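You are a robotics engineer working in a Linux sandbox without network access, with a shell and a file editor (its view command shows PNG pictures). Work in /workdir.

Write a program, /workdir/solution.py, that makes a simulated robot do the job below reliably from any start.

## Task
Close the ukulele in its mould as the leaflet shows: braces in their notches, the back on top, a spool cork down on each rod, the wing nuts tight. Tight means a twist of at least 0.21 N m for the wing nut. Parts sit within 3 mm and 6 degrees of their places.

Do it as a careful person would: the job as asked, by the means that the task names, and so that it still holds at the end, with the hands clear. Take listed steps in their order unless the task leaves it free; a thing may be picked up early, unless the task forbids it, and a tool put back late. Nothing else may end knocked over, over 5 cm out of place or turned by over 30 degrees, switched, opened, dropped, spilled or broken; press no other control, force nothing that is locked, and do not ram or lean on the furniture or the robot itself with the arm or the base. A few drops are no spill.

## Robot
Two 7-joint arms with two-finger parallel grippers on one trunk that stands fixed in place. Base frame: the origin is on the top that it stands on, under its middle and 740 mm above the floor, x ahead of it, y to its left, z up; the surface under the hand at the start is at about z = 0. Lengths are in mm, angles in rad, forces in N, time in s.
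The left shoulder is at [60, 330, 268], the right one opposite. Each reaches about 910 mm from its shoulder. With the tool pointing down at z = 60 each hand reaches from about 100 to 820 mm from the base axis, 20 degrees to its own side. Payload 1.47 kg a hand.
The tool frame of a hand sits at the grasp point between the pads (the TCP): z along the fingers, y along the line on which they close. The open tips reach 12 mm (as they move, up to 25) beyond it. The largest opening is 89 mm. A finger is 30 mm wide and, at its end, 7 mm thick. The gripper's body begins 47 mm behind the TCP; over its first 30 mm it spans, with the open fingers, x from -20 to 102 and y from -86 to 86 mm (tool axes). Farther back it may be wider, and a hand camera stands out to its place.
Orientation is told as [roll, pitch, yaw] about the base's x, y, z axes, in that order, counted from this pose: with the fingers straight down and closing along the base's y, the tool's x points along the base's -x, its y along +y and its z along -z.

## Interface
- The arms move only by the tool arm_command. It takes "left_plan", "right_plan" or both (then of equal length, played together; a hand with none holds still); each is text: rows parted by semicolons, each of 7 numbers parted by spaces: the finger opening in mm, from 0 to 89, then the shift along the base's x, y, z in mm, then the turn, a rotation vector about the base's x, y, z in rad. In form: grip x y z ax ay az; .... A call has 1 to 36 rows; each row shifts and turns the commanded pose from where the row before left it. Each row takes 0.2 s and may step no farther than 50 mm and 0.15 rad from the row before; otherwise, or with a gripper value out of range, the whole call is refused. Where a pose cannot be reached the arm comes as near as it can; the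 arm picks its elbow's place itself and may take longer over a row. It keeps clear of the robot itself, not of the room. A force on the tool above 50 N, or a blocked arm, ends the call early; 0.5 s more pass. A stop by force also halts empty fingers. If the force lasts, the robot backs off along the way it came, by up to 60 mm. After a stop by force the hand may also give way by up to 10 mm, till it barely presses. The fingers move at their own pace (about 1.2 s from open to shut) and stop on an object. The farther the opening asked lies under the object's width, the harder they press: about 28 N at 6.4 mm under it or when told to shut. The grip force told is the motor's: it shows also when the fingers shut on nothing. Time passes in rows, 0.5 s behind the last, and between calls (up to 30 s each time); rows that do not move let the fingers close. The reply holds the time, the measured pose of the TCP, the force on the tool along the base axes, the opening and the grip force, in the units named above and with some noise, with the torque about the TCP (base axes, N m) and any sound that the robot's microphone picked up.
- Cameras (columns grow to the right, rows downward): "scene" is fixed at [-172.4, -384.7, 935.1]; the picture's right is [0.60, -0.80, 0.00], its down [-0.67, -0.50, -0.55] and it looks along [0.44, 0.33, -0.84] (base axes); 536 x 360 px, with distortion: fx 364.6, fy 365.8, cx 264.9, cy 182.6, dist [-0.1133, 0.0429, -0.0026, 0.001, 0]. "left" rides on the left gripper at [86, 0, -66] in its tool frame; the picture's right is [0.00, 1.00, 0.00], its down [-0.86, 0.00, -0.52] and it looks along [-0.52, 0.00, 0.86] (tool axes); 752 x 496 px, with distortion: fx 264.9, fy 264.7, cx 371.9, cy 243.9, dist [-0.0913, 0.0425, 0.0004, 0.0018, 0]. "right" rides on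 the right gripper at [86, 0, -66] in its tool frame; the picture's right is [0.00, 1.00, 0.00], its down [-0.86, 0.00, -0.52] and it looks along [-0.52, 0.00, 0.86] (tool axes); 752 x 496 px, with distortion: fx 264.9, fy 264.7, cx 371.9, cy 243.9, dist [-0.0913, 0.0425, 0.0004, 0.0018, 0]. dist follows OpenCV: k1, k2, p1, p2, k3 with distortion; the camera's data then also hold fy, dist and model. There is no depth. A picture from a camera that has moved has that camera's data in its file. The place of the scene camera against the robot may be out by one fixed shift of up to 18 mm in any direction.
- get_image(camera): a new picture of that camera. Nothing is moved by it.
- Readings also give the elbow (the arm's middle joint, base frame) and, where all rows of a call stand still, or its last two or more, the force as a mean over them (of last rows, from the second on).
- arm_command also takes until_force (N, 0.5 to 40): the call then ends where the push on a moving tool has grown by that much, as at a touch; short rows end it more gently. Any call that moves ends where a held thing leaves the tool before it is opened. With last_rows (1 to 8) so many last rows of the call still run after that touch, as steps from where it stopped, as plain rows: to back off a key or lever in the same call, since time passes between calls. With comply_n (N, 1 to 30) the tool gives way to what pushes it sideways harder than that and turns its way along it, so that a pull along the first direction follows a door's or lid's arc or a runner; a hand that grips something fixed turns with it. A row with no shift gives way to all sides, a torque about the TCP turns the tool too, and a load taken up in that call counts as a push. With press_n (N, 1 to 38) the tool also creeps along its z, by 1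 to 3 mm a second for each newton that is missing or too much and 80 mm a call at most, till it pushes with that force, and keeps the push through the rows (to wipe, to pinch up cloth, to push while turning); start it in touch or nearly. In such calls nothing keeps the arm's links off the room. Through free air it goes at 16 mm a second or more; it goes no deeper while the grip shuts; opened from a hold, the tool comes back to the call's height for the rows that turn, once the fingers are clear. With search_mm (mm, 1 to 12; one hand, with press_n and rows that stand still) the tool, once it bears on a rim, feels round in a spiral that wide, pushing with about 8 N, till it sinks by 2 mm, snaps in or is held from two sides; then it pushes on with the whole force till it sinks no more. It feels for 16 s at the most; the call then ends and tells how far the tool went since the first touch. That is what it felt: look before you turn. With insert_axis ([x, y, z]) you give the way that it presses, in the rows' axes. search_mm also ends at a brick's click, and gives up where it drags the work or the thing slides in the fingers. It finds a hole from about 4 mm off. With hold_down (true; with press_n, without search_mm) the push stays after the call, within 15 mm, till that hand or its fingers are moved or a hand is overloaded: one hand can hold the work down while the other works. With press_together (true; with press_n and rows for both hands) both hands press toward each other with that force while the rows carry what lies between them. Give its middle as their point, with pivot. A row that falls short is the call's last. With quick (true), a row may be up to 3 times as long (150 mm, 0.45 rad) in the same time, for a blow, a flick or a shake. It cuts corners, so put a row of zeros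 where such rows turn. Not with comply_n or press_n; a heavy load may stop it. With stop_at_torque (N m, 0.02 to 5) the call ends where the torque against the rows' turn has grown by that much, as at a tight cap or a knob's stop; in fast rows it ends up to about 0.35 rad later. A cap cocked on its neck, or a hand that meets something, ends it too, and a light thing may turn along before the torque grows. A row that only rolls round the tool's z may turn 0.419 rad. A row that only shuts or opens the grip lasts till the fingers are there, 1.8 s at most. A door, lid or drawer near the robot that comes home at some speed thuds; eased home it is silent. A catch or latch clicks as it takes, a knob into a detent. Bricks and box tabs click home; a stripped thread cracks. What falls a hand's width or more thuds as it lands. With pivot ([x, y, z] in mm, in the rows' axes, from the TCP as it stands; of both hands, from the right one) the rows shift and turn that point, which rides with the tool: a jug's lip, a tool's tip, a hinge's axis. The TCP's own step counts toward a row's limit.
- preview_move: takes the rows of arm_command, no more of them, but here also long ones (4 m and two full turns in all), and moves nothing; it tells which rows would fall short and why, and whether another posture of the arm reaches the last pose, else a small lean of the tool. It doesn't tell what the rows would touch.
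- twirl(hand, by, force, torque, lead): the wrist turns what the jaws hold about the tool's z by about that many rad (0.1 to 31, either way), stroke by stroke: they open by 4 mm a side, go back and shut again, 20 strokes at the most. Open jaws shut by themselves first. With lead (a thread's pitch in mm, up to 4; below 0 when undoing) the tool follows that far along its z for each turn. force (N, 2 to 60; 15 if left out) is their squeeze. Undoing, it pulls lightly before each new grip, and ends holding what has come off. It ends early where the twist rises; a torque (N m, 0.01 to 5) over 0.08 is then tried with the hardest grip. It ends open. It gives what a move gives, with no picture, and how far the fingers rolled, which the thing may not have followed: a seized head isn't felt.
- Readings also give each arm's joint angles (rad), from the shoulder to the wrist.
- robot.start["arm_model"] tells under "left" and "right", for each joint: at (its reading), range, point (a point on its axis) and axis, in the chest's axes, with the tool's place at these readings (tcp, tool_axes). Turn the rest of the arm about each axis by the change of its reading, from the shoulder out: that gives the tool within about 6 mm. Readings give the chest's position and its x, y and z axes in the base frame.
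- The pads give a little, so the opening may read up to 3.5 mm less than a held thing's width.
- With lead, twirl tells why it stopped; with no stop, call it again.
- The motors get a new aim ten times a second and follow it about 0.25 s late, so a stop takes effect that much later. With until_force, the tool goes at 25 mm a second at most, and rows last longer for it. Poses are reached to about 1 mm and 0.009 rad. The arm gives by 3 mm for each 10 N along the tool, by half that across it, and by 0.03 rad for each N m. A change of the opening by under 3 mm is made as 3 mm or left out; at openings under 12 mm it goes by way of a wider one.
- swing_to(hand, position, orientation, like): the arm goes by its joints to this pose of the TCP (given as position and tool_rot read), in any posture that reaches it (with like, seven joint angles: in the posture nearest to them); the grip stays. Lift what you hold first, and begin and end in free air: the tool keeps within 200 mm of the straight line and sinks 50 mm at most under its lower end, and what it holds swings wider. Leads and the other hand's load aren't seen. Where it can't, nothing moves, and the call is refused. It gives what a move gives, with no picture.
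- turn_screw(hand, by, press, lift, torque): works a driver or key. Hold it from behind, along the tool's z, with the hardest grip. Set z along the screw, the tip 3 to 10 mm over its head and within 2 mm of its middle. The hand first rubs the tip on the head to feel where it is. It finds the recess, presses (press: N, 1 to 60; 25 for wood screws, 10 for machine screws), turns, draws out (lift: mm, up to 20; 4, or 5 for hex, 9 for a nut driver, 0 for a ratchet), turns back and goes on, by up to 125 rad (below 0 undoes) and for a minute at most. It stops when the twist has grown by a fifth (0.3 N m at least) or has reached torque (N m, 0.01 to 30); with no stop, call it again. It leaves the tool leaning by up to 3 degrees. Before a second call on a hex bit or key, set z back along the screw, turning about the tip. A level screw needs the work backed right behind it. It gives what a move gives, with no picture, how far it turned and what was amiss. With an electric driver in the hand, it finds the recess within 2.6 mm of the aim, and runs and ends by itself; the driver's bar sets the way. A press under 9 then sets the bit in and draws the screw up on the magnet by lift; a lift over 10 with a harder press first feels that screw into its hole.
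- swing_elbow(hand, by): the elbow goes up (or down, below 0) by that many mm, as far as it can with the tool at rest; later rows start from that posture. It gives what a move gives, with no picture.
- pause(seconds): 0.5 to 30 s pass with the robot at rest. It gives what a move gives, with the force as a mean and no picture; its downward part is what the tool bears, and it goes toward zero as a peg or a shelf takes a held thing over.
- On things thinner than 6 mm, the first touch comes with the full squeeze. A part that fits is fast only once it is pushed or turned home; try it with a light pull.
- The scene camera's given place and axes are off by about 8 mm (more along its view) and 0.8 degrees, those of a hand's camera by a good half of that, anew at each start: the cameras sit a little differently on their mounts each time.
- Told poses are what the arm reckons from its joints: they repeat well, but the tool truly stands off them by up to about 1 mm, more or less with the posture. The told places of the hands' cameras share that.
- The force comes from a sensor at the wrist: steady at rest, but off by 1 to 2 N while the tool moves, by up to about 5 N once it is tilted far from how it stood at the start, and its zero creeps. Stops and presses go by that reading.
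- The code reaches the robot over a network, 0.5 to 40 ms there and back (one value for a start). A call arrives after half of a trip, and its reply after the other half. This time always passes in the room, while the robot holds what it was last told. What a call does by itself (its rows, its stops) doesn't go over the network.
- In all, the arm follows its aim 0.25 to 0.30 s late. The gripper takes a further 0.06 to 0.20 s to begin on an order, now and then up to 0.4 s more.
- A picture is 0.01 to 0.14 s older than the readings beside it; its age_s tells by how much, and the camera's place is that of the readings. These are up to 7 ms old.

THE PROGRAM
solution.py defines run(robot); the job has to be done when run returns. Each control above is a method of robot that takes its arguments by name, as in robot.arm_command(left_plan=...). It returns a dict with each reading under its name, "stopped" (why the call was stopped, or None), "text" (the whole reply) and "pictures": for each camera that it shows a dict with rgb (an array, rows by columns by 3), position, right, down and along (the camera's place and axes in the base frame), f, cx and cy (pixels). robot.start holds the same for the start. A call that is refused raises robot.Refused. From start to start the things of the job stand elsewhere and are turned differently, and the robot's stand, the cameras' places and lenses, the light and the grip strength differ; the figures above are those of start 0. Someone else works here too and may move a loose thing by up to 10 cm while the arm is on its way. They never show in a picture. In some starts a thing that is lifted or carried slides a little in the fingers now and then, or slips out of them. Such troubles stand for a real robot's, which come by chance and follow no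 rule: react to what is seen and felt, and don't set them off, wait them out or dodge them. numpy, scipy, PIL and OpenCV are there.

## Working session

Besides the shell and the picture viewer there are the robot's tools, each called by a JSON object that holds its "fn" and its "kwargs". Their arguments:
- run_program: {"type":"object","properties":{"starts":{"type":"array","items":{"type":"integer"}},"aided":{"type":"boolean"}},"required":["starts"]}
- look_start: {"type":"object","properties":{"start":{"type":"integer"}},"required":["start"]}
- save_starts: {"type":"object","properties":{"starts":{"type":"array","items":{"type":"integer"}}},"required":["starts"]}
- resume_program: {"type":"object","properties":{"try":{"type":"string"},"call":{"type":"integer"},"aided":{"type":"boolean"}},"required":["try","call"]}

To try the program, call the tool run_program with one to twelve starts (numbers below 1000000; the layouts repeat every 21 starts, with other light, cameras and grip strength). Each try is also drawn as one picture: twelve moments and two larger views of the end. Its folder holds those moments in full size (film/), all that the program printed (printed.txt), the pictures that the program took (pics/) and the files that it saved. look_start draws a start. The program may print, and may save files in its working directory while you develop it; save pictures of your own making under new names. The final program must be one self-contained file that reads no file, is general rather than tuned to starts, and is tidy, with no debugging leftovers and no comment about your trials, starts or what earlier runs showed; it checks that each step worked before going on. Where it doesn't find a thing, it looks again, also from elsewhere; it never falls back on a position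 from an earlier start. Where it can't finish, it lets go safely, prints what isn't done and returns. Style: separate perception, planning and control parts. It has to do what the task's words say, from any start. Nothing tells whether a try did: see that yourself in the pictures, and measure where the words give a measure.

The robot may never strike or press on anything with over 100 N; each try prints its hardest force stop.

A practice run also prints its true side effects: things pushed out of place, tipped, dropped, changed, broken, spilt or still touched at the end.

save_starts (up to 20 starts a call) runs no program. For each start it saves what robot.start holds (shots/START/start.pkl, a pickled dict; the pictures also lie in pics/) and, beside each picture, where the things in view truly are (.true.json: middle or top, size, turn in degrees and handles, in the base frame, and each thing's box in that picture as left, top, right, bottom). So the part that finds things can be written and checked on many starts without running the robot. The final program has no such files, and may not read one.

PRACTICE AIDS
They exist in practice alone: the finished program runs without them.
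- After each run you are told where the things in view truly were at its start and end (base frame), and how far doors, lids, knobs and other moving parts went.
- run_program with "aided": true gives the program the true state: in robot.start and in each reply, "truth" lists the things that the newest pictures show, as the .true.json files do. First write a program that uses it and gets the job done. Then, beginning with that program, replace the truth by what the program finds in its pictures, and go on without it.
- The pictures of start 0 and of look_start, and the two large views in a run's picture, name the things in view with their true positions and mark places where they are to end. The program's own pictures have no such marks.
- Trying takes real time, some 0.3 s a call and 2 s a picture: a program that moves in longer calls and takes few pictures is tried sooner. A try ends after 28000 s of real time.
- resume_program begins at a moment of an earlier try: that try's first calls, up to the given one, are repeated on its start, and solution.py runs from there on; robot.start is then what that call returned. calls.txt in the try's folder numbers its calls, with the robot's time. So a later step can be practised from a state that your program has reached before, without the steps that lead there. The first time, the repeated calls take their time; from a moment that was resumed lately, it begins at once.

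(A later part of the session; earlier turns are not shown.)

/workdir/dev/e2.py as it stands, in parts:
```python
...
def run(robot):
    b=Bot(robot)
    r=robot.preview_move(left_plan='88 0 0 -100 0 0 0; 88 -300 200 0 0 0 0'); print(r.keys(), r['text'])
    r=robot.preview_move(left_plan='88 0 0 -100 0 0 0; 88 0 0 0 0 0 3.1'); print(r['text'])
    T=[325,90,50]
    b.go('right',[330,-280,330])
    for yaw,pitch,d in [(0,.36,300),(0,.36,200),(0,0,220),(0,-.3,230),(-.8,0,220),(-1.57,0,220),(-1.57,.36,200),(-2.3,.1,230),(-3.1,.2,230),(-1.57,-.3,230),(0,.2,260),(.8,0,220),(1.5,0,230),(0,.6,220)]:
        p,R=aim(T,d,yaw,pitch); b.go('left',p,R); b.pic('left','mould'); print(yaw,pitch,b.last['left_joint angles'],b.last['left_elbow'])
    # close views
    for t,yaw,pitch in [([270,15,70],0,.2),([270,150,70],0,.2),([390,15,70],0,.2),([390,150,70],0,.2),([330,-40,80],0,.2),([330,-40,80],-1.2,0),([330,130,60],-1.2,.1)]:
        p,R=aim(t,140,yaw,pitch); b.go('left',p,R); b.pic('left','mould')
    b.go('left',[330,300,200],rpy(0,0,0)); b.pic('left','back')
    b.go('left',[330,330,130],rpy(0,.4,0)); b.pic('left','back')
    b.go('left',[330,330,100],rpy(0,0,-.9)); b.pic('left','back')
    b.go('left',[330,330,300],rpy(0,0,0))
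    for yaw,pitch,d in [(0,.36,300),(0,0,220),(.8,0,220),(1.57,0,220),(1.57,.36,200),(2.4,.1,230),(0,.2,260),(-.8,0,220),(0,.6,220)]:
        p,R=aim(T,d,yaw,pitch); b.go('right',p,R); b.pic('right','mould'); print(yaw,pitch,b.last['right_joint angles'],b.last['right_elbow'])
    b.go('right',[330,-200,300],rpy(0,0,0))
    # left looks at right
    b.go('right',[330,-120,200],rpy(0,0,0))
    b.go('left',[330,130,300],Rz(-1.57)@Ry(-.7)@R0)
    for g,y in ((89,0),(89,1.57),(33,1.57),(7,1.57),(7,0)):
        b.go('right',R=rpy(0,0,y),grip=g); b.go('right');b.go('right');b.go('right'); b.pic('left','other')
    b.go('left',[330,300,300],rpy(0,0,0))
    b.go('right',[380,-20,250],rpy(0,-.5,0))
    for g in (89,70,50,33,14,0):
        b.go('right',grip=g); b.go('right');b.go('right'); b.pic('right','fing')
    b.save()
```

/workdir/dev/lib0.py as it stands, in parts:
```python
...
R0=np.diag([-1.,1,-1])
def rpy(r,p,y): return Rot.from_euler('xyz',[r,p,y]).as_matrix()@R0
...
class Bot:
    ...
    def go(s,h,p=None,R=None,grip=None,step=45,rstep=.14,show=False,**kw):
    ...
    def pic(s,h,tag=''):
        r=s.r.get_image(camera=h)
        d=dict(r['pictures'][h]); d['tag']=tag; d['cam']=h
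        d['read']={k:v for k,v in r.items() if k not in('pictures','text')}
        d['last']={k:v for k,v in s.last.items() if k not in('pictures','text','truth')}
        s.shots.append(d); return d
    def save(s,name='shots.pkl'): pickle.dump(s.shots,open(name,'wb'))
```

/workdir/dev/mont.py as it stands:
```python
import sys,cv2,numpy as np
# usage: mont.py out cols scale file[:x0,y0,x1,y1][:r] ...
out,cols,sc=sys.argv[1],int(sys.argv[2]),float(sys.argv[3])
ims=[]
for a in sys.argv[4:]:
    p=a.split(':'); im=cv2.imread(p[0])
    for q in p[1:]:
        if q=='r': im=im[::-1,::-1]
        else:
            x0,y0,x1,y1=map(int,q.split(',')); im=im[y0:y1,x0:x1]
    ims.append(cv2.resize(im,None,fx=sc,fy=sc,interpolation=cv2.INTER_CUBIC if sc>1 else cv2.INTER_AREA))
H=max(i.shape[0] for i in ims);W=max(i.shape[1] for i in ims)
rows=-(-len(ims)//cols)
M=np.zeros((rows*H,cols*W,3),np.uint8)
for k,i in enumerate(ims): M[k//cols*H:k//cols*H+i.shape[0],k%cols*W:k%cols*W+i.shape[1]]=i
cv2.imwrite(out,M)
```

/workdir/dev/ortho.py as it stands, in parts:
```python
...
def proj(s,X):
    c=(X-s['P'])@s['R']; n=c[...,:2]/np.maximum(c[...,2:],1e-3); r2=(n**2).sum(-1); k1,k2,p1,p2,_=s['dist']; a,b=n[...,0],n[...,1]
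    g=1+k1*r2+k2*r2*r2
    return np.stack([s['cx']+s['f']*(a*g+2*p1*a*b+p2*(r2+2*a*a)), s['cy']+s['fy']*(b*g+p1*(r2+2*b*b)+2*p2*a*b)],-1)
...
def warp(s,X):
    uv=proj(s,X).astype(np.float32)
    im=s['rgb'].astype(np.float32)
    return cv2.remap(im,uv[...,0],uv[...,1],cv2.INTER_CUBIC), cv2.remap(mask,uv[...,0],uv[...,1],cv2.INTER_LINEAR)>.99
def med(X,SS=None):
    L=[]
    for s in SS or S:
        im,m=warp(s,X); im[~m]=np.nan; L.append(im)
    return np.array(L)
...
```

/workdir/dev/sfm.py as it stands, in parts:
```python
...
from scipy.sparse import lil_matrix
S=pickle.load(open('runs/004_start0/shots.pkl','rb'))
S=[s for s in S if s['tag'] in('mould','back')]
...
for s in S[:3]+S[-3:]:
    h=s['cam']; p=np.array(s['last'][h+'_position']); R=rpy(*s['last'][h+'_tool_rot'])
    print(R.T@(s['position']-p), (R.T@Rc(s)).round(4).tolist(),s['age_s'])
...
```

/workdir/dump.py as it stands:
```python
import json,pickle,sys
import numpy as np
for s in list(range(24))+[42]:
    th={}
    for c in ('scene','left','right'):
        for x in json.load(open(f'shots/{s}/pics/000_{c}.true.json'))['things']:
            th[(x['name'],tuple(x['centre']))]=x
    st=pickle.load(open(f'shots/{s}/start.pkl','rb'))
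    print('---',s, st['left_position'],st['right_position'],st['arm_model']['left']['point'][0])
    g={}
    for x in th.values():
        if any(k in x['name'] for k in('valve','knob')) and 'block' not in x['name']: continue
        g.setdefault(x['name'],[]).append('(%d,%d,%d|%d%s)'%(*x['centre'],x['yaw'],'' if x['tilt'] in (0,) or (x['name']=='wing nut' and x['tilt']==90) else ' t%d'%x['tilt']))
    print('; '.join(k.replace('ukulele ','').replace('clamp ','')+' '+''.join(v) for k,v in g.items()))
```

View /workdir/v/a.png

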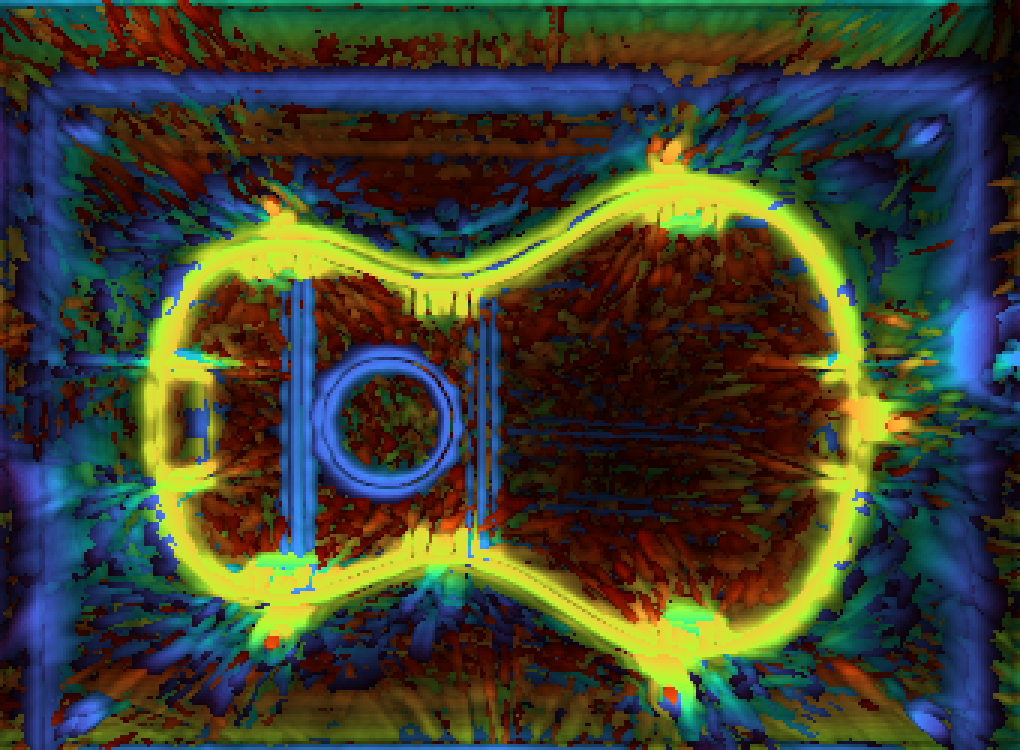

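```bash
cd /workdir; cat > dev/o2.py <<'E'
import sys; sys.path.insert(0,'dev')
from ortho import *
import warnings; warnings.simplefilter('ignore')
def view(c,hx,hy,z,sc,SS=None,tick=10):
    gx,gy=np.meshgrid(np.arange(hx,-hx,-1/sc),np.arange(hy,-hy,-1/sc),indexing='ij')
    L=med(np.stack([gx+c[0],gy+c[1],gx*0+z],-1),SS)
    im=np.nan_to_num(np.nanmedian(L,0)).clip(0,255).astype(np.uint8)[...,::-1].copy()
    im=cv2.convertScaleAbs(im,alpha=1.3)
    for a in range(-int(hx//tick)*tick,int(hx)+1,tick):
        for b in range(-int(hy//tick)*tick,int(hy)+1,tick):
            cv2.circle(im,(int(round((hy-b)*sc)),int(round((hx-a)*sc))),2 if a%50==0 and b%50==0 else 1,(255,255,0),-1)
    return im
if __name__=='__main__':
    cv2.imwrite('v/a.png',view((309,91.5),100,145,69,5,[s for s in S if s['tag']=='mould']))
E
python3 dev/o2.py
```

```text
(no output)
```

View /workdir/v/a.png

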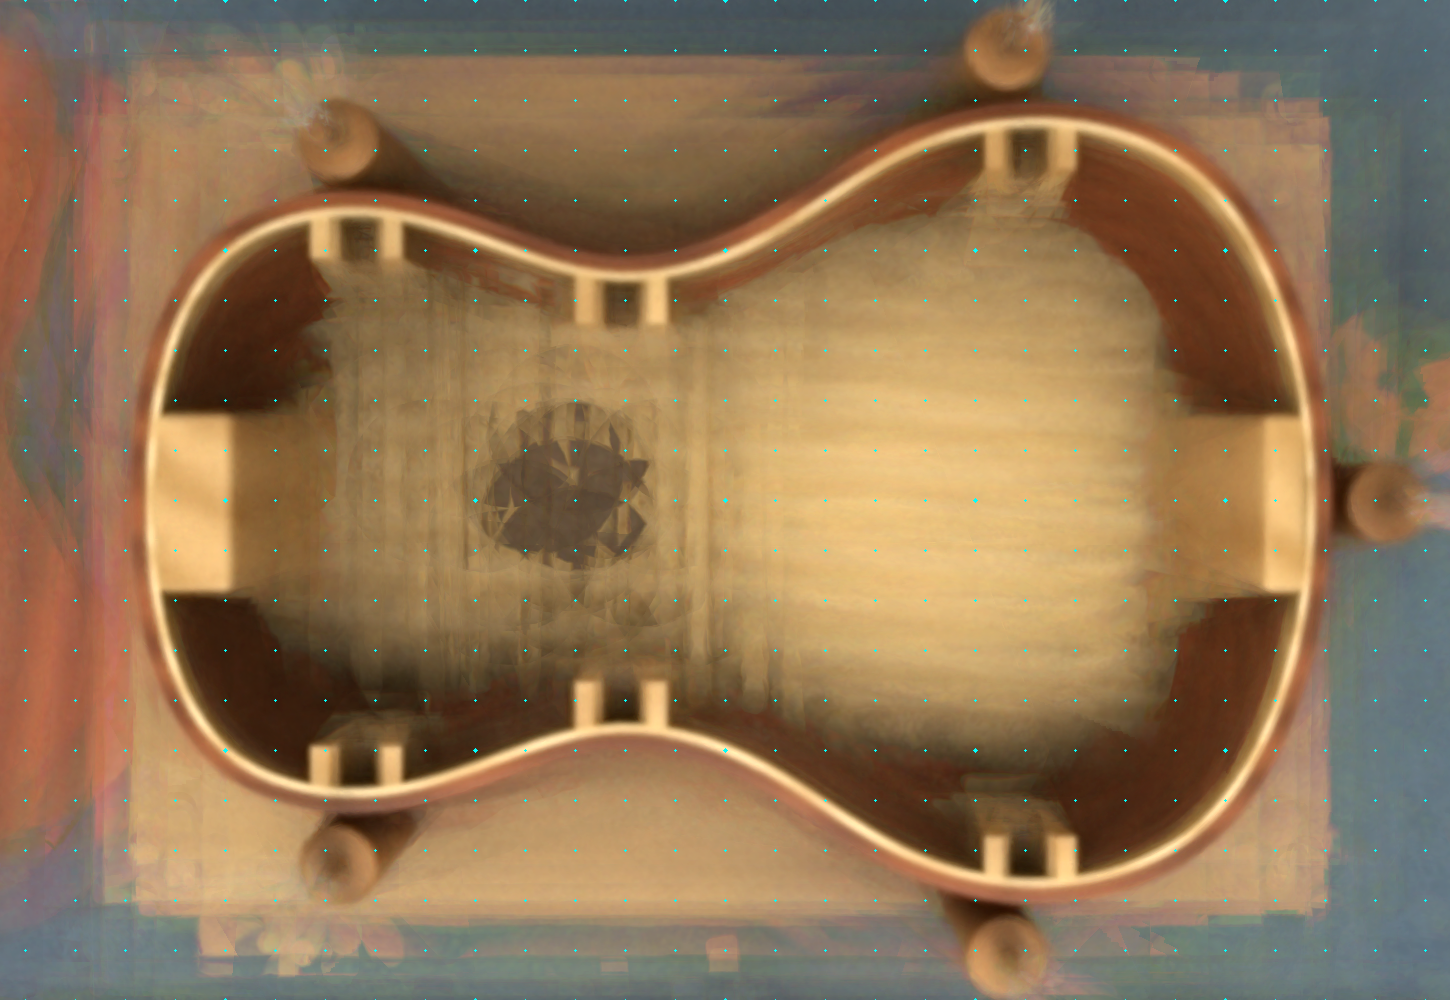

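```bash
cd /workdir
cat > dev/o3.py <<'E'
import sys; sys.path.insert(0,'dev')
from o2 import *
M=[s for s in S if s['tag']=='mould']
c=np.array([308.4,90.0])
# side slices through each rod, from the most oblique near views
out=[]
for r in [(72.3,78.7),(-72.3,78.7),(91,-54.9),(-91,-54.9),(0,-131.1)]:
    p=np.r_[c+r,80]; cand=[]
    for s in M:
        d=p-s['P']; uv=proj(s,p)
        if 30<uv[0]<720 and 30<uv[1]<290: cand.append((np.hypot(*d[:2])/np.linalg.norm(d)**2,s))
    cand.sort(key=lambda a:-a[0]); row=[]
    for _,s in cand[:2]:
        d=p-s['P']; t=np.array([-d[1],d[0],0])/np.hypot(*d[:2])
        zz,tt=np.meshgrid(np.arange(110,55,-1/7),np.arange(-11,11,1/7),indexing='ij')
        im,m=warp(s,np.r_[c+r,0]+tt[...,None]*t+zz[...,None]*np.array([0,0,1]))
        im=cv2.convertScaleAbs(im.clip(0,255)[...,::-1].copy(),alpha=1.3)
        for z in range(60,111,5):
            for a in (-10,-3,0,3,10): cv2.circle(im,(int((a+11)*7),int((110-z)*7)),2 if z%10==0 and abs(a)==10 else 1,(255,255,0),-1)
        print(r,'elev',np.degrees(np.arctan2(-d[2],np.hypot(*d[:2]))).round(),np.linalg.norm(d).round())
        out.append(im)
a=np.hstack(out)
b=view(c,120,170,13,3,M)
bk=view((325,328),130,85,3,2.7,[s for s in S if s['tag']=='back'])
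W=max(a.shape[1],b.shape[1]+bk.shape[1]); o=np.zeros((a.shape[0]+b.shape[0],W,3),np.uint8); o[:a.shape[0],:a.shape[1]]=a; o[a.shape[0]:,:b.shape[1]]=b; o[a.shape[0]:a.shape[0]+bk.shape[0],b.shape[1]:b.shape[1]+bk.shape[1]]=bk
cv2.imwrite('v/a.png',o); print(a.shape)
E
python3 dev/o3.py
```

```text
(72.3, 78.7) elev 40.0 206.0
(72.3, 78.7) elev 61.0 137.0
(-72.3, 78.7) elev 57.0 144.0
(-72.3, 78.7) elev 41.0 205.0
(91, -54.9) elev 48.0 179.0
(91, -54.9) elev 55.0 165.0
(-91, -54.9) elev 36.0 203.0
(-91, -54.9) elev 49.0 177.0
(0, -131.1) elev 34.0 241.0
(0, -131.1) elev 58.0 158.0
(385, 1540, 3)
```

View /workdir/v/a.png

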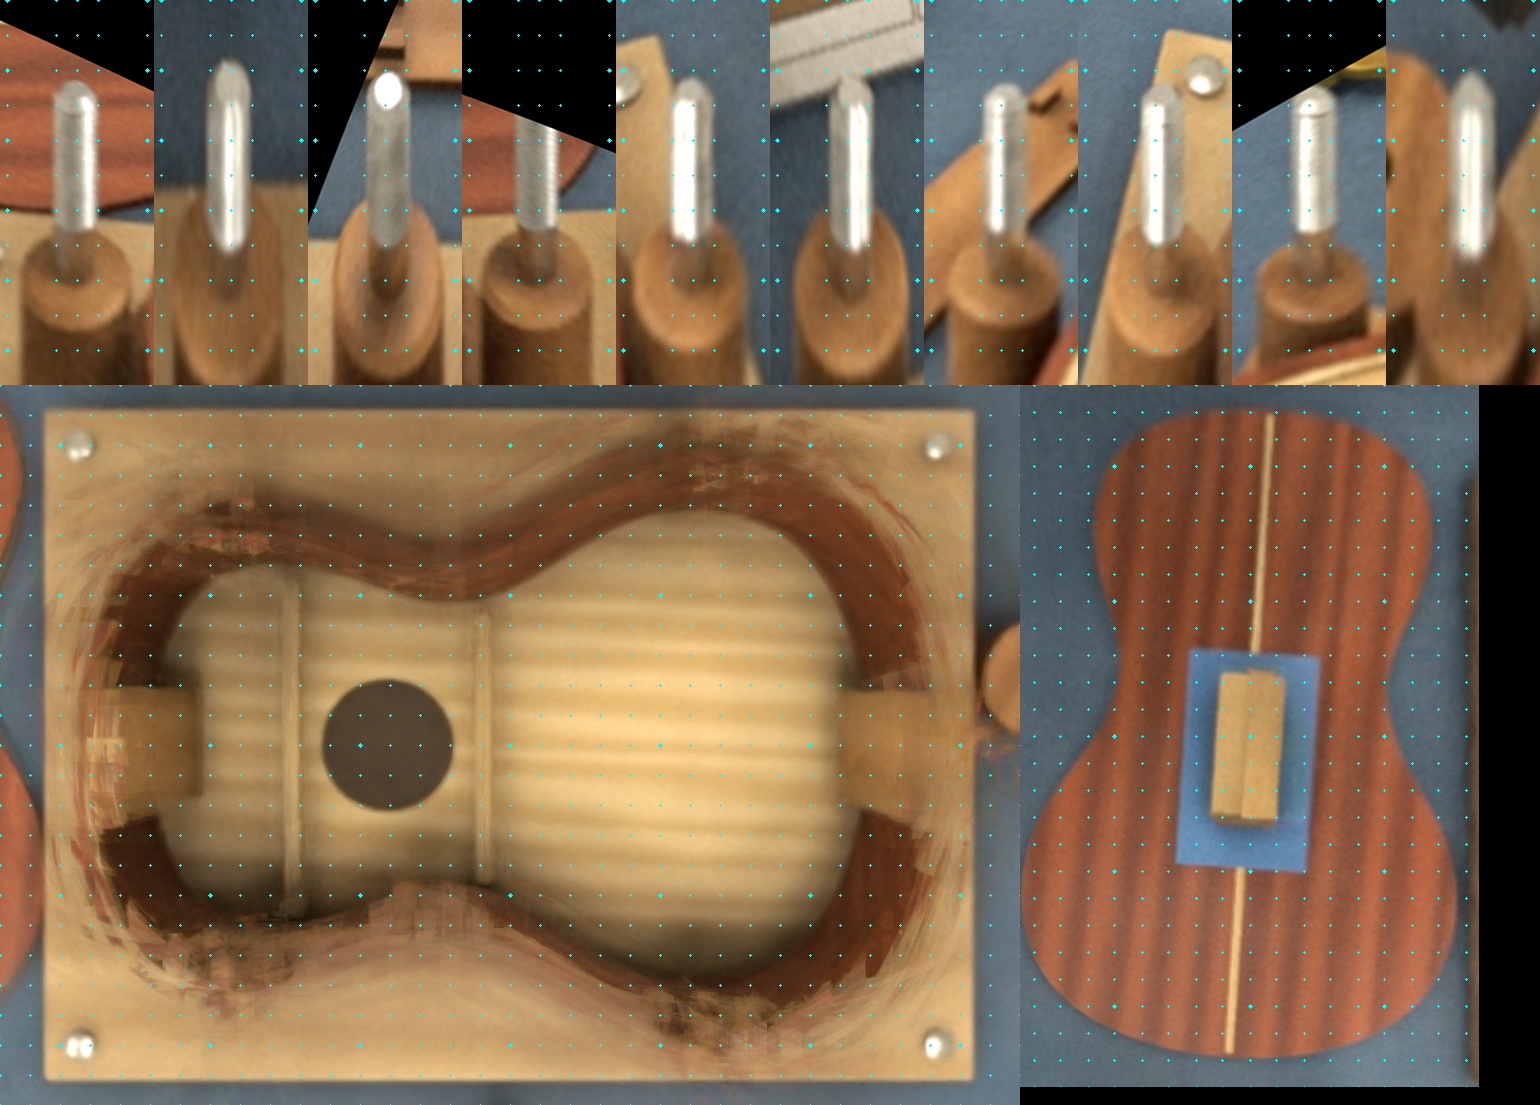

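```bash
cd /workdir
cat > dev/kin.py <<'E'
import numpy as np
def spin(axis, angle):
    """Rotation matrices about one unit axis, for an array of angles."""
    x, y, z = axis
    k = np.array([[0, -z, y], [z, 0, -x], [-y, x, 0.0]])
    a = np.asarray(angle, float)[..., None, None]
    return np.eye(3) + np.sin(a) * k + (1 - np.cos(a)) * (k @ k)
def apply(R, v): return (R @ np.asarray(v, float)[..., None])[..., 0]
def unit(v): return v / np.maximum(np.linalg.norm(v, axis=-1, keepdims=True), 1e-9)
def dot(a, b): return (a * b).sum(-1)
def tr(R): return np.swapaxes(R, -1, -2)
def wrap(a): return (a + np.pi) % (2 * np.pi) - np.pi
def angle_about(axis, a, b):
    return np.arctan2(dot(np.cross(a, b), axis), dot(a, b) - dot(a, axis) * dot(b, axis))
def triad(a, b):
    a = unit(a); c = unit(np.cross(a, b))
    return np.stack([a, np.cross(c, a), c], -1)
class Kin:
    def __init__(self, model, chest):
        self.limits = np.array(model['range'])
        self.axes = unit(np.array(model['axis'], float)); self.points = np.array(model['point']) + chest
        Rs, ts = self.links(-np.array(model['at']))
        self.tcp = Rs[6] @ (np.array(model['tcp']) + chest) + ts[6]
        self.tool = Rs[6] @ np.array(model['tool_axes']).T
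        self.axes, self.points = apply(Rs, self.axes), apply(Rs, self.points) + ts
    def links(self, q):
        q = np.asarray(q, float)
        R, t = np.broadcast_to(np.eye(3), q.shape[:-1] + (3, 3)), np.zeros(q.shape[:-1] + (3,))
        Rs, ts = [], []
        for j in range(7):
            turn = spin(self.axes[j], q[..., j])
            t = t + apply(R, self.points[j] - apply(turn, self.points[j])); R = R @ turn
            Rs.append(R); ts.append(t)
        return np.stack(Rs, -3), np.stack(ts, -2)
    def forward(self, q):
        Rs, ts = self.links(q)
        return apply(Rs[..., 6, :, :], self.tcp) + ts[..., 6, :], Rs[..., 6, :, :] @ self.tool
    def postures(self, p, R, step=0.06, margin=0.12):
        ax, pt = self.axes, self.points
        q7 = np.arange(self.limits[6, 0] + margin, self.limits[6, 1] - margin, step)
        R7 = R @ self.tool.T
        R6 = R7 @ spin(ax[6], -q7)
        reach = p + R7 @ (pt[6] - self.tcp) + R6 @ (pt[4] - pt[6]) - pt[0]
        upper, fore = pt[0] - pt[3], pt[4] - pt[3]
        c = (upper @ upper + fore @ fore - dot(reach, reach)) / (2 * np.linalg.norm(upper) * np.linalg.norm(fore))
        folded = angle_about(ax[3], fore, upper)
        out = []
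        with np.errstate(invalid='ignore'):
            q4 = (folded - np.arccos(c) + 1.0) % (2 * np.pi) - 1.0
            R4 = spin(ax[3], q4)
            reach0, f0, n, a = R4 @ fore - upper, R4 @ ax[4], R6 @ ax[5], unit(reach)
            along, an = dot(unit(reach0), f0), dot(a, n)
            e1 = unit(n - an[:, None] * a)
            u = -along * an / np.sqrt(1 - an ** 2)
            for side in (1, -1):
                f = along[:, None] * a + u[:, None] * e1 + side * np.sqrt(1 - along ** 2 - u ** 2)[:, None] * np.cross(a, e1)
                R3 = triad(reach, f) @ tr(triad(reach0, f0))
                q5 = angle_about(ax[4], ax[5], apply(tr(R3 @ R4), n))
                q6 = angle_about(ax[5], ax[6], apply(tr(R3 @ R4 @ spin(ax[4], q5)), R7 @ ax[6]))
                for lean in (1, -1):
                    q2 = lean * np.arccos(np.clip(dot(R3 @ ax[2], ax[2]), -1, 1))
                    q1 = angle_about(ax[0], spin(ax[1], q2) @ ax[2], R3 @ ax[2])
                    q3 = angle_about(ax[2], ax[1], apply(tr(spin(ax[0], q1) @ spin(ax[1], q2)), R3 @ ax[1]))
                    out.append(np.stack([q1, q2, q3, q4, q5, q6, q7], -1))
            q = np.concatenate(out)
            return q[((q > self.limits[:, 0] + margin) & (q < self.limits[:, 1] - margin)).all(1)]
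if __name__=='__main__':
    import pickle,sys,time; sys.path.insert(0,'dev')
    from lib0 import rpy
    np.set_printoptions(precision=3,suppress=True,linewidth=150)
    st=pickle.load(open('shots/0/start.pkl','rb'))
    K={h:Kin(st['arm_model'][h],np.array([0,0,268.])) for h in('left','right')}
    for h in K: print(K[h].axes.round(2).tolist(),K[h].points.round(1).tolist(),K[h].tcp,K[h].tool.round(2).tolist())
    S=pickle.load(open('runs/004_start0/shots.pkl','rb'))
    for s in S[::6]:
        h=s['cam']; q=np.array(s['last'][h+'_joint angles']); p,R=K[h].forward(q)
        t=time.time(); Q=K[h].postures(p,R); t=time.time()-t
        P,RR=K[h].forward(Q)
        print(h,p-s['last'][h+'_position'],abs(R-rpy(*s['last'][h+'_tool_rot'])).max().round(4),len(Q),abs(P-p).max().round(2),abs(RR-R).max().round(4),abs(Q-q).max(1).min().round(2),round(t,4))
E
python3 dev/kin.py
```

```text
[[0.0, 0.0, -1.0], [0.0, 1.0, -0.0], [0.0, -0.0, -1.0], [-0.0, 1.0, -0.0], [-0.0, -0.0, -1.0], [-0.0, 1.0, 0.0], [-0.0, 0.0, -1.0]] [[60.0, 330.0, 268.0], [60.0, 330.0, 268.0], [60.1, 330.0, 561.0], [112.5, 330.0, 561.1], [35.0, 330.0, 903.6], [35.0, 330.0, 903.6], [-41.0, 330.0, 1000.6]] [ -40.974  330.074 1150.402] [[-1.0, 0.0, 0.0], [-0.0, -1.0, -0.0], [0.0, -0.0, 1.0]]
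[[0.0, 0.0, 1.0], [-0.0, 1.0, -0.0], [0.0, -0.0, 1.0], [-0.0, 1.0, 0.0], [0.0, -0.0, 1.0], [-0.0, 1.0, 0.0], [-0.0, -0.0, 1.0]] [[60.0, -330.0, 268.0], [60.0, -330.0, 268.0], [60.1, -330.0, 561.0], [112.5, -330.0, 561.0], [34.9, -330.1, 903.5], [34.9, -330.1, 903.5], [-41.1, -330.1, 1000.6]] [ -41.174 -330.057 1150.38 ] [[-1.0, 0.0, -0.0], [-0.0, -1.0, -0.0], [-0.0, -0.0, 1.0]]
left [ 0.169 -0.152  0.42 ] 0.0011 67 0.12 0.0001 1.32 0.002
left [-0.024 -0.038  0.258] 0.001 83 0.13 0.0001 0.32 0.0015
left [ 0.073  0.57  -0.52 ] 0.0021 113 0.11 0.0001 0.02 0.0013
left [-0.338 -0.117  0.031] 0.0011 71 0.12 0.0001 0.02 0.0013
right [-0.191  0.055 -0.223] 0.001 64 0.12 0.0001 0.0 0.0013
right [ 0.068  0.251 -0.533] 0.0012 41 0.11 0.0002 0.14 0.0013
left [0.235 0.309 0.258] 0.001 124 0.13 0.0001 2.72 0.0013
right [-0.384  0.097 -0.012] 0.0005 99 0.12 0.0002 0.18 0.0013
```

```bash
cd /workdir; cat > dev/sph.py <<'E'
import pickle,sys,cv2; sys.path.insert(0,'dev')
from kin import *
# link index(0..6 = after joint), x,y,z rel. shoulder in zero config, r
ARM=[(-1,0,0,-230,58),(-1,0,0,-170,52),(-1,0,0,-110,52),(0,0,0,-55,52),(0,0,0,0,55),(0,0,45,0,52),
(1,0,85,0,50),(1,0,85,55,45),(1,0,60,105,45),(1,0,10,145,48),(2,0,0,200,48),(2,20,0,250,48),(2,52,0,293,50),(2,52,-40,293,48),
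(3,52,-75,293,45),(3,15,-75,340,42),(3,-20,-45,385,42),(3,-25,0,425,45),(4,-25,0,480,42),(4,-25,20,530,42),(4,-25,55,580,36),(4,-25,60,635,40),
(5,-25,0,635,42),(5,-65,0,635,42),(5,-101,0,635,44),(5,-101,0,690,40),(6,-101,0,740,38)]
out=[]
for n in (1,13,17,5,16,15):
    st=pickle.load(open(f'shots/{n}/start.pkl','rb')); c=st['pictures']['scene']
    im=cv2.resize(c['rgb'][...,::-1],None,fx=1.4,fy=1.4)
    for h in('left','right'):
        K=Kin(st['arm_model'][h],np.array([0,0,268.])); Rs,ts=K.links(st[h+'_joint angles'])
        for l,x,y,z,r in ARM:
            p=K.points[0]+[x,y,z]
            if l>=0:p=Rs[l]@p+ts[l]
            q=np.array([c['right'],c['down'],c['along']])@(p-c['position'])
            if q[2]<50: continue
            uv=cv2.projectPoints(q[None],np.zeros(3),np.zeros(3),np.array([[c['f'],0,c['cx']],[0,c['fy'],c['cy']],[0,0,1]]),c['dist'])[0].ravel()*1.4
            cv2.circle(im,tuple(uv.astype(int).tolist()),int(1.4*c['f']*r/q[2]),[(0,0,255),(0,160,0),(255,0,0)][l%3],1)
    out.append(im)
cv2.imwrite('v/a.png',np.vstack([np.hstack(out[:2]),np.hstack(out[2:4])]))
E
python3 dev/sph.py
```

```text
(no output)
```

View /workdir/v/a.png

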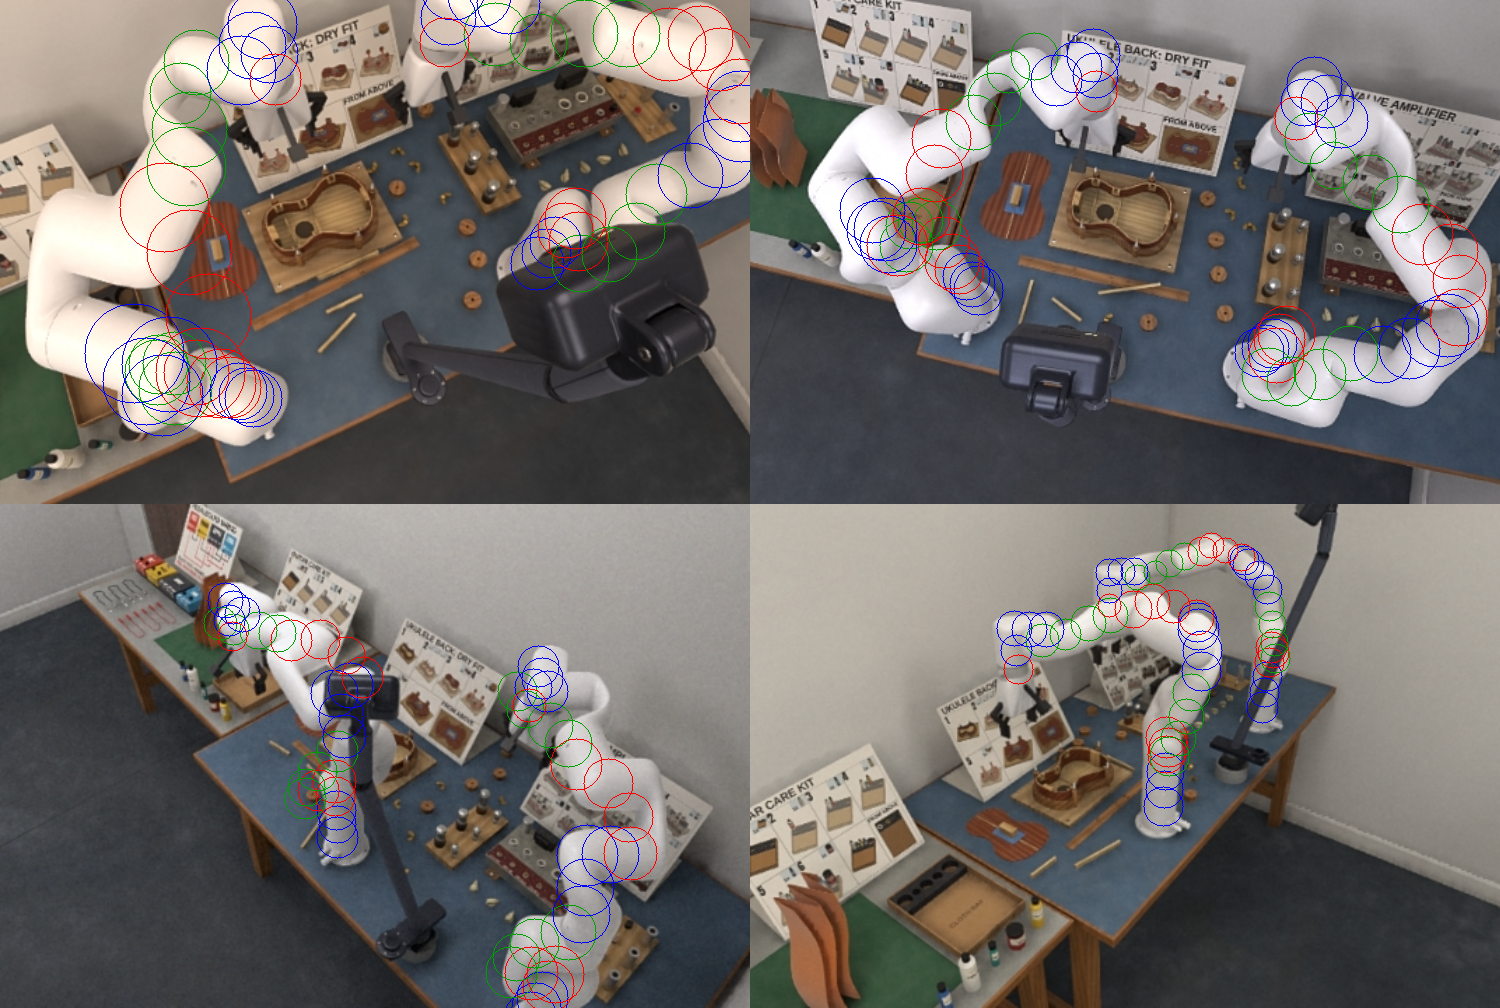

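```bash
cd /workdir; cat > dev/sph2.py <<'E'
import pickle,sys,cv2; sys.path.insert(0,'dev')
from kin import *
gx,gy,gz=np.meshgrid(np.arange(-170,171,8.),np.arange(-170,171,8.),np.arange(-268,800,8.),indexing='ij')
G=np.stack([gx,gy,gz],-1)
rng={-1:(-268,-110),0:(-110,20),1:(20,190),2:(190,300),3:(300,470),4:(470,640),5:(640,800)}
def link_of(z):
    L=np.zeros(z.shape,int)
    for l,(a,b) in rng.items(): L[(z>=a)&(z<b)]=l
    return L
out=[]
for h in('left','right'):
    bad={l:np.zeros(gx.shape) for l in range(-1,6)}; tot={l:np.zeros(gx.shape) for l in range(-1,6)}
    zr={-1:(-268,-110),0:(-110,70),1:(-70,200),2:(190,360),3:(230,480),4:(470,700),5:(580,740)}
    for n in list(range(24))+[42]:
        st=pickle.load(open(f'shots/{n}/start.pkl','rb')); c=st['pictures']['scene']
        im=cv2.GaussianBlur(c['rgb'].astype(np.float32),(0,0),1); lum=im.min(2); no=(lum<.52*np.percentile(lum,93))
        K=Kin(st['arm_model'][h],np.array([0,0,268.])); Rs,ts=K.links(st[h+'_joint angles'])
        for l in bad:
            m=(gz>=zr[l][0])&(gz<zr[l][1]); p=G[m]+K.points[0]
            if l>=0:p=p@Rs[l].T+ts[l]
            q=(p-c['position'])@np.array([c['right'],c['down'],c['along']]).T
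            nn=q[:,:2]/q[:,2:]; r2=(nn**2).sum(1); uv=nn*(1+c['dist'][0]*r2+c['dist'][1]*r2**2)[:,None]*c['f']+[c['cx'],c['cy']]
            ok=(q[:,2]>50)&(uv>=0).all(1)&(uv<[535,359]).all(1); u=np.clip(uv,0,[535,359]).round().astype(int)
            tot[l][m]+=ok; bad[l][m]+=ok&no[u[:,1],u[:,0]]
    row=[]
    for l in bad:
        V=np.where(tot[l]>3,np.clip(1-bad[l]/np.maximum(tot[l],1)*3.5,0,1),0)
        m=(gz[0,0]>=zr[l][0])&(gz[0,0]<zr[l][1]); V=V[:,:,m]; col=[]
        for ax in (1,0):
            a=np.zeros((36,43)); b=V.max(ax).T[::-1]; a[-b.shape[0]:]=b
            a=cv2.cvtColor(cv2.resize((a*255).astype(np.uint8),None,fx=5,fy=5,interpolation=0),cv2.COLOR_GRAY2BGR)
            z0=gz[0,0][m][0]
            for z in range(-250,800,50):
                for x in range(-150,151,50): cv2.circle(a,(int((x+174)/8*5),int(180-(z-z0+4)/8*5)),2 if x==0 else 1,(0,0,255),-1)
            cv2.putText(a,f'{h[0]}{l} {"xy"[1-ax]} z0={int(z0)}',(2,12),0,.45,(0,255,0)); col.append(a)
        row.append(np.vstack(col))
    out.append(np.hstack(row))
cv2.imwrite('v/a.png',np.vstack(out))
E
python3 dev/sph2.py
```

```text
(no output)
```

View /workdir/v/a.png

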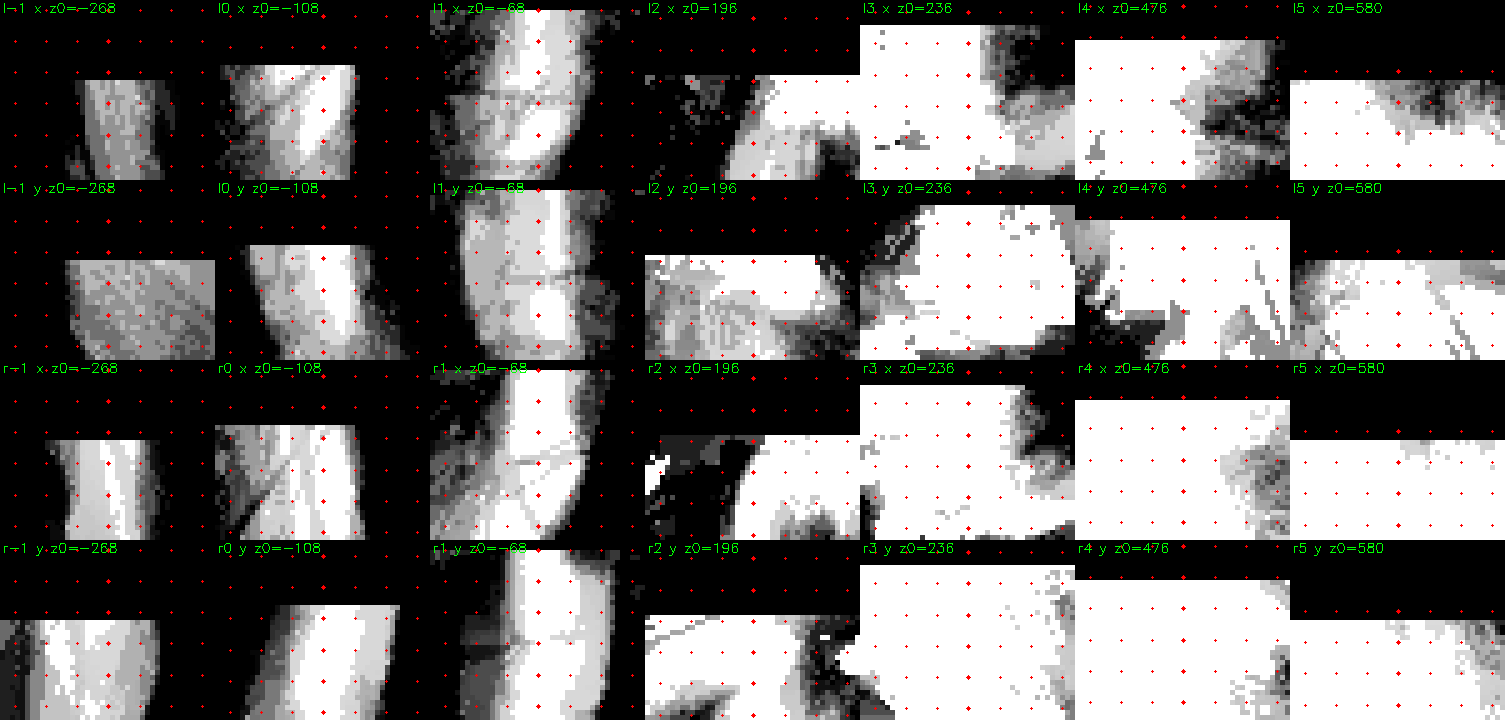

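```bash
cd /workdir
cat > dev/lib1.py <<'E'
class Bot2(Bot):
    def __init__(s,robot):
        super().__init__(robot)
        am=robot.start.get('arm_model') or pickle.loads(AM)
        s.K={h:Kin(am[h],np.array([0,0,268.])) for h in('left','right')}
    def best(s,h,p,R,q7=None):
        Q=s.K[h].postures(np.array(p,float),R,step=.02)
        if not len(Q): print('no posture',h,p); return None
        Rs,ts=s.K[h].links(Q); el=apply(Rs[:,2],s.K[h].points[3])+ts[:,2]
        c=-el[:,2]/100+abs(Q[:,2])*.5+abs(Q[:,4])*.3+(0 if q7 is None else abs(Q[:,6]-q7))
        return Q[np.argsort(c)]
    def swing(s,h,p,R,q7=None,show=False):
        Q=s.best(h,p,R,q7); t=s.last['time']
        if Q is None: return False
        tried=[]
        for q in Q:
            if any(abs(q-x).max()<.4 for x in tried): continue
            tried.append(q)
            try:
                s.last=s.r.swing_to(hand=h,position=[float(v) for v in p],orientation=Rot.from_matrix(R@R0).as_euler('xyz').tolist(),like=q.tolist())
                s.cmd[h]=(np.array(p,float),R)
                if show or s.last['stopped']: print('swing',h,p,s.last[h+'_position'],q.round(2),np.round(s.last[h+'_joint angles'],2),'t %.1f'%(s.last['time']-t),s.last['stopped'])
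                return True
            except s.r.Refused as e:
                print('refused',h,p,q.round(2),e)
                if len(tried)>4: return False
    def by(s,h,d,**kw): return s.go(h,s.cmd[h][0]+d,**kw)
    def shut(s,h,g,show=True):
        s.go(h,grip=g)
        if show: print('grip',g,'->',s.last[h+'_opening'],s.last[h+'_finger_force'],s.last[h+'_contact_force'])
    def tell(s,name):
        r=s.r.get_image(camera='scene')
        print([(t['name'],t['centre'],t['yaw'],t['tilt'],t['foot_top_z']) for t in r.get('truth',[]) if name in t['name']])
def tip(w): return 12+math.sqrt(55**2-(35.465-(88.9-w)/2)**2)-42.04
MC=np.array([308.4,90.0]); D=math.radians
E
python3 - <<'E'
import pickle
st=pickle.load(open('/workdir/shots/0/start.pkl','rb'))
open('/workdir/dev/am.py','w').write('AM=%r\n'%pickle.dumps(st['arm_model']))
E
cat > dev/mk.sh <<'E'
cd /workdir; (cat dev/lib0.py; sed '/^if __name__/,$d' dev/kin.py; cat dev/am.py dev/lib1.py dev/$1) > solution.py
E
cat > dev/e3.py <<'E'
def run(robot):
    b=Bot2(robot)
    b.swing('right',[330,-380,330],rpy(0,0,-1),show=True)
    for name,h,c,yaw,z,ny in [('middle','left',(67,-102),66,0,75),('long','left',(105,88),184,2.5,-59.3),('short','left',(80,180),72,0,22)]:
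        b.shut(h,30,False)
        R=rpy(0,0,D(yaw))
        if not b.swing(h,[*c,150],R,show=True): continue
        b.go(h,[*c,70]); b.pic(h,name); b.go(h,[*c,28+z],step=15,show=True); print(b.last[h+'_joint angles'])
        b.shut(h,0); b.go(h,[*c,150],step=25,show=True); b.pic(h,'held')
        b.swing(h,[MC[0],MC[1]+ny,160],rpy(0,0,0),show=True)
        b.go(h,[MC[0],MC[1]+ny,104],show=True); b.pic(h,'over')
        b.go(h,[MC[0],MC[1]+ny,76],step=3,until_force=5,show=True); print(b.last['text'][-200:]); b.pic(h,'in')
        b.shut(h,20); b.by(h,[0,0,70]); b.pic(h,'done'); b.tell(name)
    h='left'; b.shut(h,45)
    b.swing(h,[325,328,150],rpy(0,0,D(-4)),show=True); b.go(h,[325,328,80]); b.pic(h,'back'); b.go(h,[325,328,32],step=15); b.shut(h,0)
    b.go(h,[325,328,160],step=25,show=True); b.pic(h,'held')
    b.go(h,[*MC,160],rpy(0,0,D(90)),show=True); b.go(h,[*MC,112],show=True); b.pic(h,'over')
    b.go(h,[*MC,92],step=3,until_force=5,show=True); b.shut(h,40); b.by(h,[0,0,90]); b.pic(h,'done'); b.tell('back')
    b.swing(h,[300,400,300],rpy(0,0,0))
    h='right'
    for c,yaw,r in [((393,-136),0,(91,-54.9)),((330,-85),-90,(0,-131.1)),((248,-218),-90,(-91,-54.9))]:
        b.shut(h,55,False); b.swing(h,[*c,170],rpy(0,0,D(yaw)),show=True); b.go(h,[*c,80]); b.pic(h,'spool'); b.go(h,[*c,29],step=15,show=True); b.shut(h,28)
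        b.go(h,[*c,170],step=25,show=True); b.go(h,[*(MC+r),170],rpy(0,0,0)); b.go(h,[*(MC+r),131],show=True); b.pic(h,'over')
        b.go(h,[*(MC+r),95],step=3,until_force=5,show=True); b.pic(h,'in'); b.shut(h,50); b.by(h,[0,0,50]); b.pic(h,'done')
    b.tell('spool')
    b.save()
E
sh dev/mk.sh e3.py
```

```text
(no output)
```

{"fn": "run_program", "kwargs": {"starts": [0], "aided": true}}

```text
start 0: the program ran to its end; ended at 135 s after 121 calls; force stops 0; side effects: none; picture: runs/005_start0/film.png
truly, at the start (base frame, mm): middle brace middle [67.0, -102.0, 7.0], turned 156.0 degrees; short brace middle [80.0, 180.0, 7.0], turned -18.0 degrees; long brace middle [105.0, 88.0, 9.0], turned 94.0 degrees; ukulele back middle [325.0, 328.0, 13.0], turned 176.0 degrees; clamp spool middle [330.0, -85.0, 9.0], turned -157.0 degrees; clamp spool middle [-17.0, -84.0, 9.0], turned -76.0 degrees; clamp spool middle [551.0, -240.0, 9.0], turned 87.0 degrees; clamp spool middle [248.0, -218.0, 9.0], turned -149.0 degrees; clamp spool middle [393.0, -136.0, 9.0], turned -100.0 degrees; wing nut middle [256.0, -139.0, 7.0], turned 50.0 degrees; wing nut middle [199.0, -119.0, 7.0], turned -173.0 degrees; wing nut middle [54.0, -220.0, 7.0], turned 164.0 degrees; wing nut middle [590.0, -121.0, 7.0], turned -38.0 degrees; wing nut middle [373.0, -206.0, 7.0], turned 66.0 degrees; rectifier valve middle [368.0, -289.0, 57.0], turned -90.0 degrees; ukulele leaflet middle [566.0, 127.0, 133.0], turned -89.0 degrees
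truly, at the end (base frame, mm): middle brace middle [308.0, 165.0, 63.0], turned 90.0 degrees; short brace middle [164.0, 126.0, 16.0], turned -70.0 degrees; long brace middle [309.0, 31.0, 63.0], turned -90.0 degrees; ukulele back middle [320.0, 279.0, 47.0], turned -167.0 degrees; clamp spool middle [309.0, -41.0, 82.0], turned -66.0 degrees; clamp spool middle [-17.0, -84.0, 9.0], turned -76.0 degrees; clamp spool middle [551.0, -240.0, 9.0], turned 87.0 degrees; clamp spool middle [218.0, 35.0, 82.0], turned -58.0 degrees; clamp spool middle [399.0, 35.0, 82.0], turned -99.0 degrees; wing nut middle [256.0, -139.0, 7.0], turned 50.0 degrees; wing nut middle [199.0, -119.0, 7.0], turned -173.0 degrees; wing nut middle [590.0, -121.0, 7.0], turned -38.0 degrees; wing nut middle [373.0, -206.0, 7.0], turned 66.0 degrees; brace rest middle [148.0, 98.0, 4.0], turned -90.0 degrees; power valve middle [198.0, -289.0, 49.0], turned -90.0 degrees; power valve middle [283.0, -289.0, 49.0], turned -90.0 degrees
9 0.005 F [0.4, 0.0, -0.1] open 54.8 0.2 None
grip 28 -> 37.6 24.1 [0.4, 0.0, 0.0]
go right [ 393 -136  170] -> [ 393.  -136.6  169.5] err 0.8 0.006 F [0.6, -0.1, -0.2] open 37.6 23.8 None
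go right [399.4  35.1 131. ] -> [399.9  34.7 130.4] err 0.9 0.003 F [0.5, -0.1, -0.9] open 37.6 23.7 None
go right [399.4  35.1  95. ] -> [400.1  35.1 124.8] err 29.8 0.003 F [-0.4, -0.1, -0.5] open 37.6 24.3 stopped in row 4 (right hand): the force on the tool changed by as much as was asked; the commanded pose now lies on the row's line, as far along as the tool got
grip 50 -> 49.6 0.1 [0.3, 0.0, -0.6]
swing right [330, -85, 170] [329.8, -84.6, 169.3] [ 0.74 -0.28  0.    2.51  0.    0.92 -0.83] [ 0.68 -0.28  0.05  2.51  0.02  0.91 -0.84] t 2.4 None
go right [330 -85  29] -> [329.5 -84.9  28.6] err 0.6 0.003 F [0.3, 0.3, -0.5] open 54.4 0.1 None
grip 28 -> 37.6 26.1 [0.4, 0.6, -0.4]
go right [330 -85 170] -> [329.  -85.3 169.5] err 1.2 0.003 F [0.4, 0.3, -0.9] open 37.6 25.8 None
go right [308.4 -41.1 131. ] -> [308.7 -40.8 130.3] err 0.8 0.004 F [0.1, 0.3, -0.9] open 37.6 25.8 None
go right [308.4 -41.1  95. ] -> [308.3 -40.5 101. ] err 6.0 0.005 F [0.1, -0.2, 0.0] open 37.6 25.6 stopped in row 12 (right hand): the force on the tool changed by as much as was asked; the commanded pose now lies on the row's line, as far along as the tool got
grip 50 -> 49.6 0.1 [0.3, 0.2, -0.4]
swing right [248, -218, 170] [248.3, -218.2, 169.8] [ 0.54 -0.92  0.    2.92  0.    1.15 -1.03] [ 0.54 -0.92 -0.01  2.91 -0.    1.15 -1.03] t 2.1 None
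go right [ 248 -218   29] -> [ 247.4 -218.4   28. ] err 1.2 0.005 F [0.1, 0.2, -0.2] open 54.8 0.0 None
grip 28 -> 36.8 23.3 [0.3, 0.3, -0.6]
go right [ 248 -218  170] -> [ 247.9 -218.5  169.4] err 0.8 0.002 F [0.4, -0.2, -0.7] open 36.8 22.6 None
go right [217.4  35.1 131. ] -> [218.1  34.7 130.8] err 0.8 0.002 F [0.4, 0.3, -0.2] open 36.8 23.3 None
go right [217.4  35.1  95. ] -> [218.2  35.3 100.4] err 5.5 0.002 F [0.5, 0.2, -0.2] open 36.8 22.5 stopped in row 12 (right hand): the force on the tool changed by as much as was asked; the commanded pose now lies on the row's line, as far along as the tool got
grip 50 -> 49.9 0.0 [0.3, 0.4, -0.5]
[('clamp spool', [309.0, -41.0, 82.0], -66.0, 0, [73.0, 91.0]), ('clamp spool', [-17.0, -84.0, 9.0], -76.0, 0, [0.0, 18.0]), ('clamp spool', [551.0, -240.0, 9.0], 87.0, 0, [0.0, 18.0]), ('clamp spool', [218.0, 35.0, 82.0], -58.0, 0, [73.0, 91.0]), ('clamp spool', [399.0, 35.0, 82.0], -99.0, 0, [73.0, 91.0])]
```

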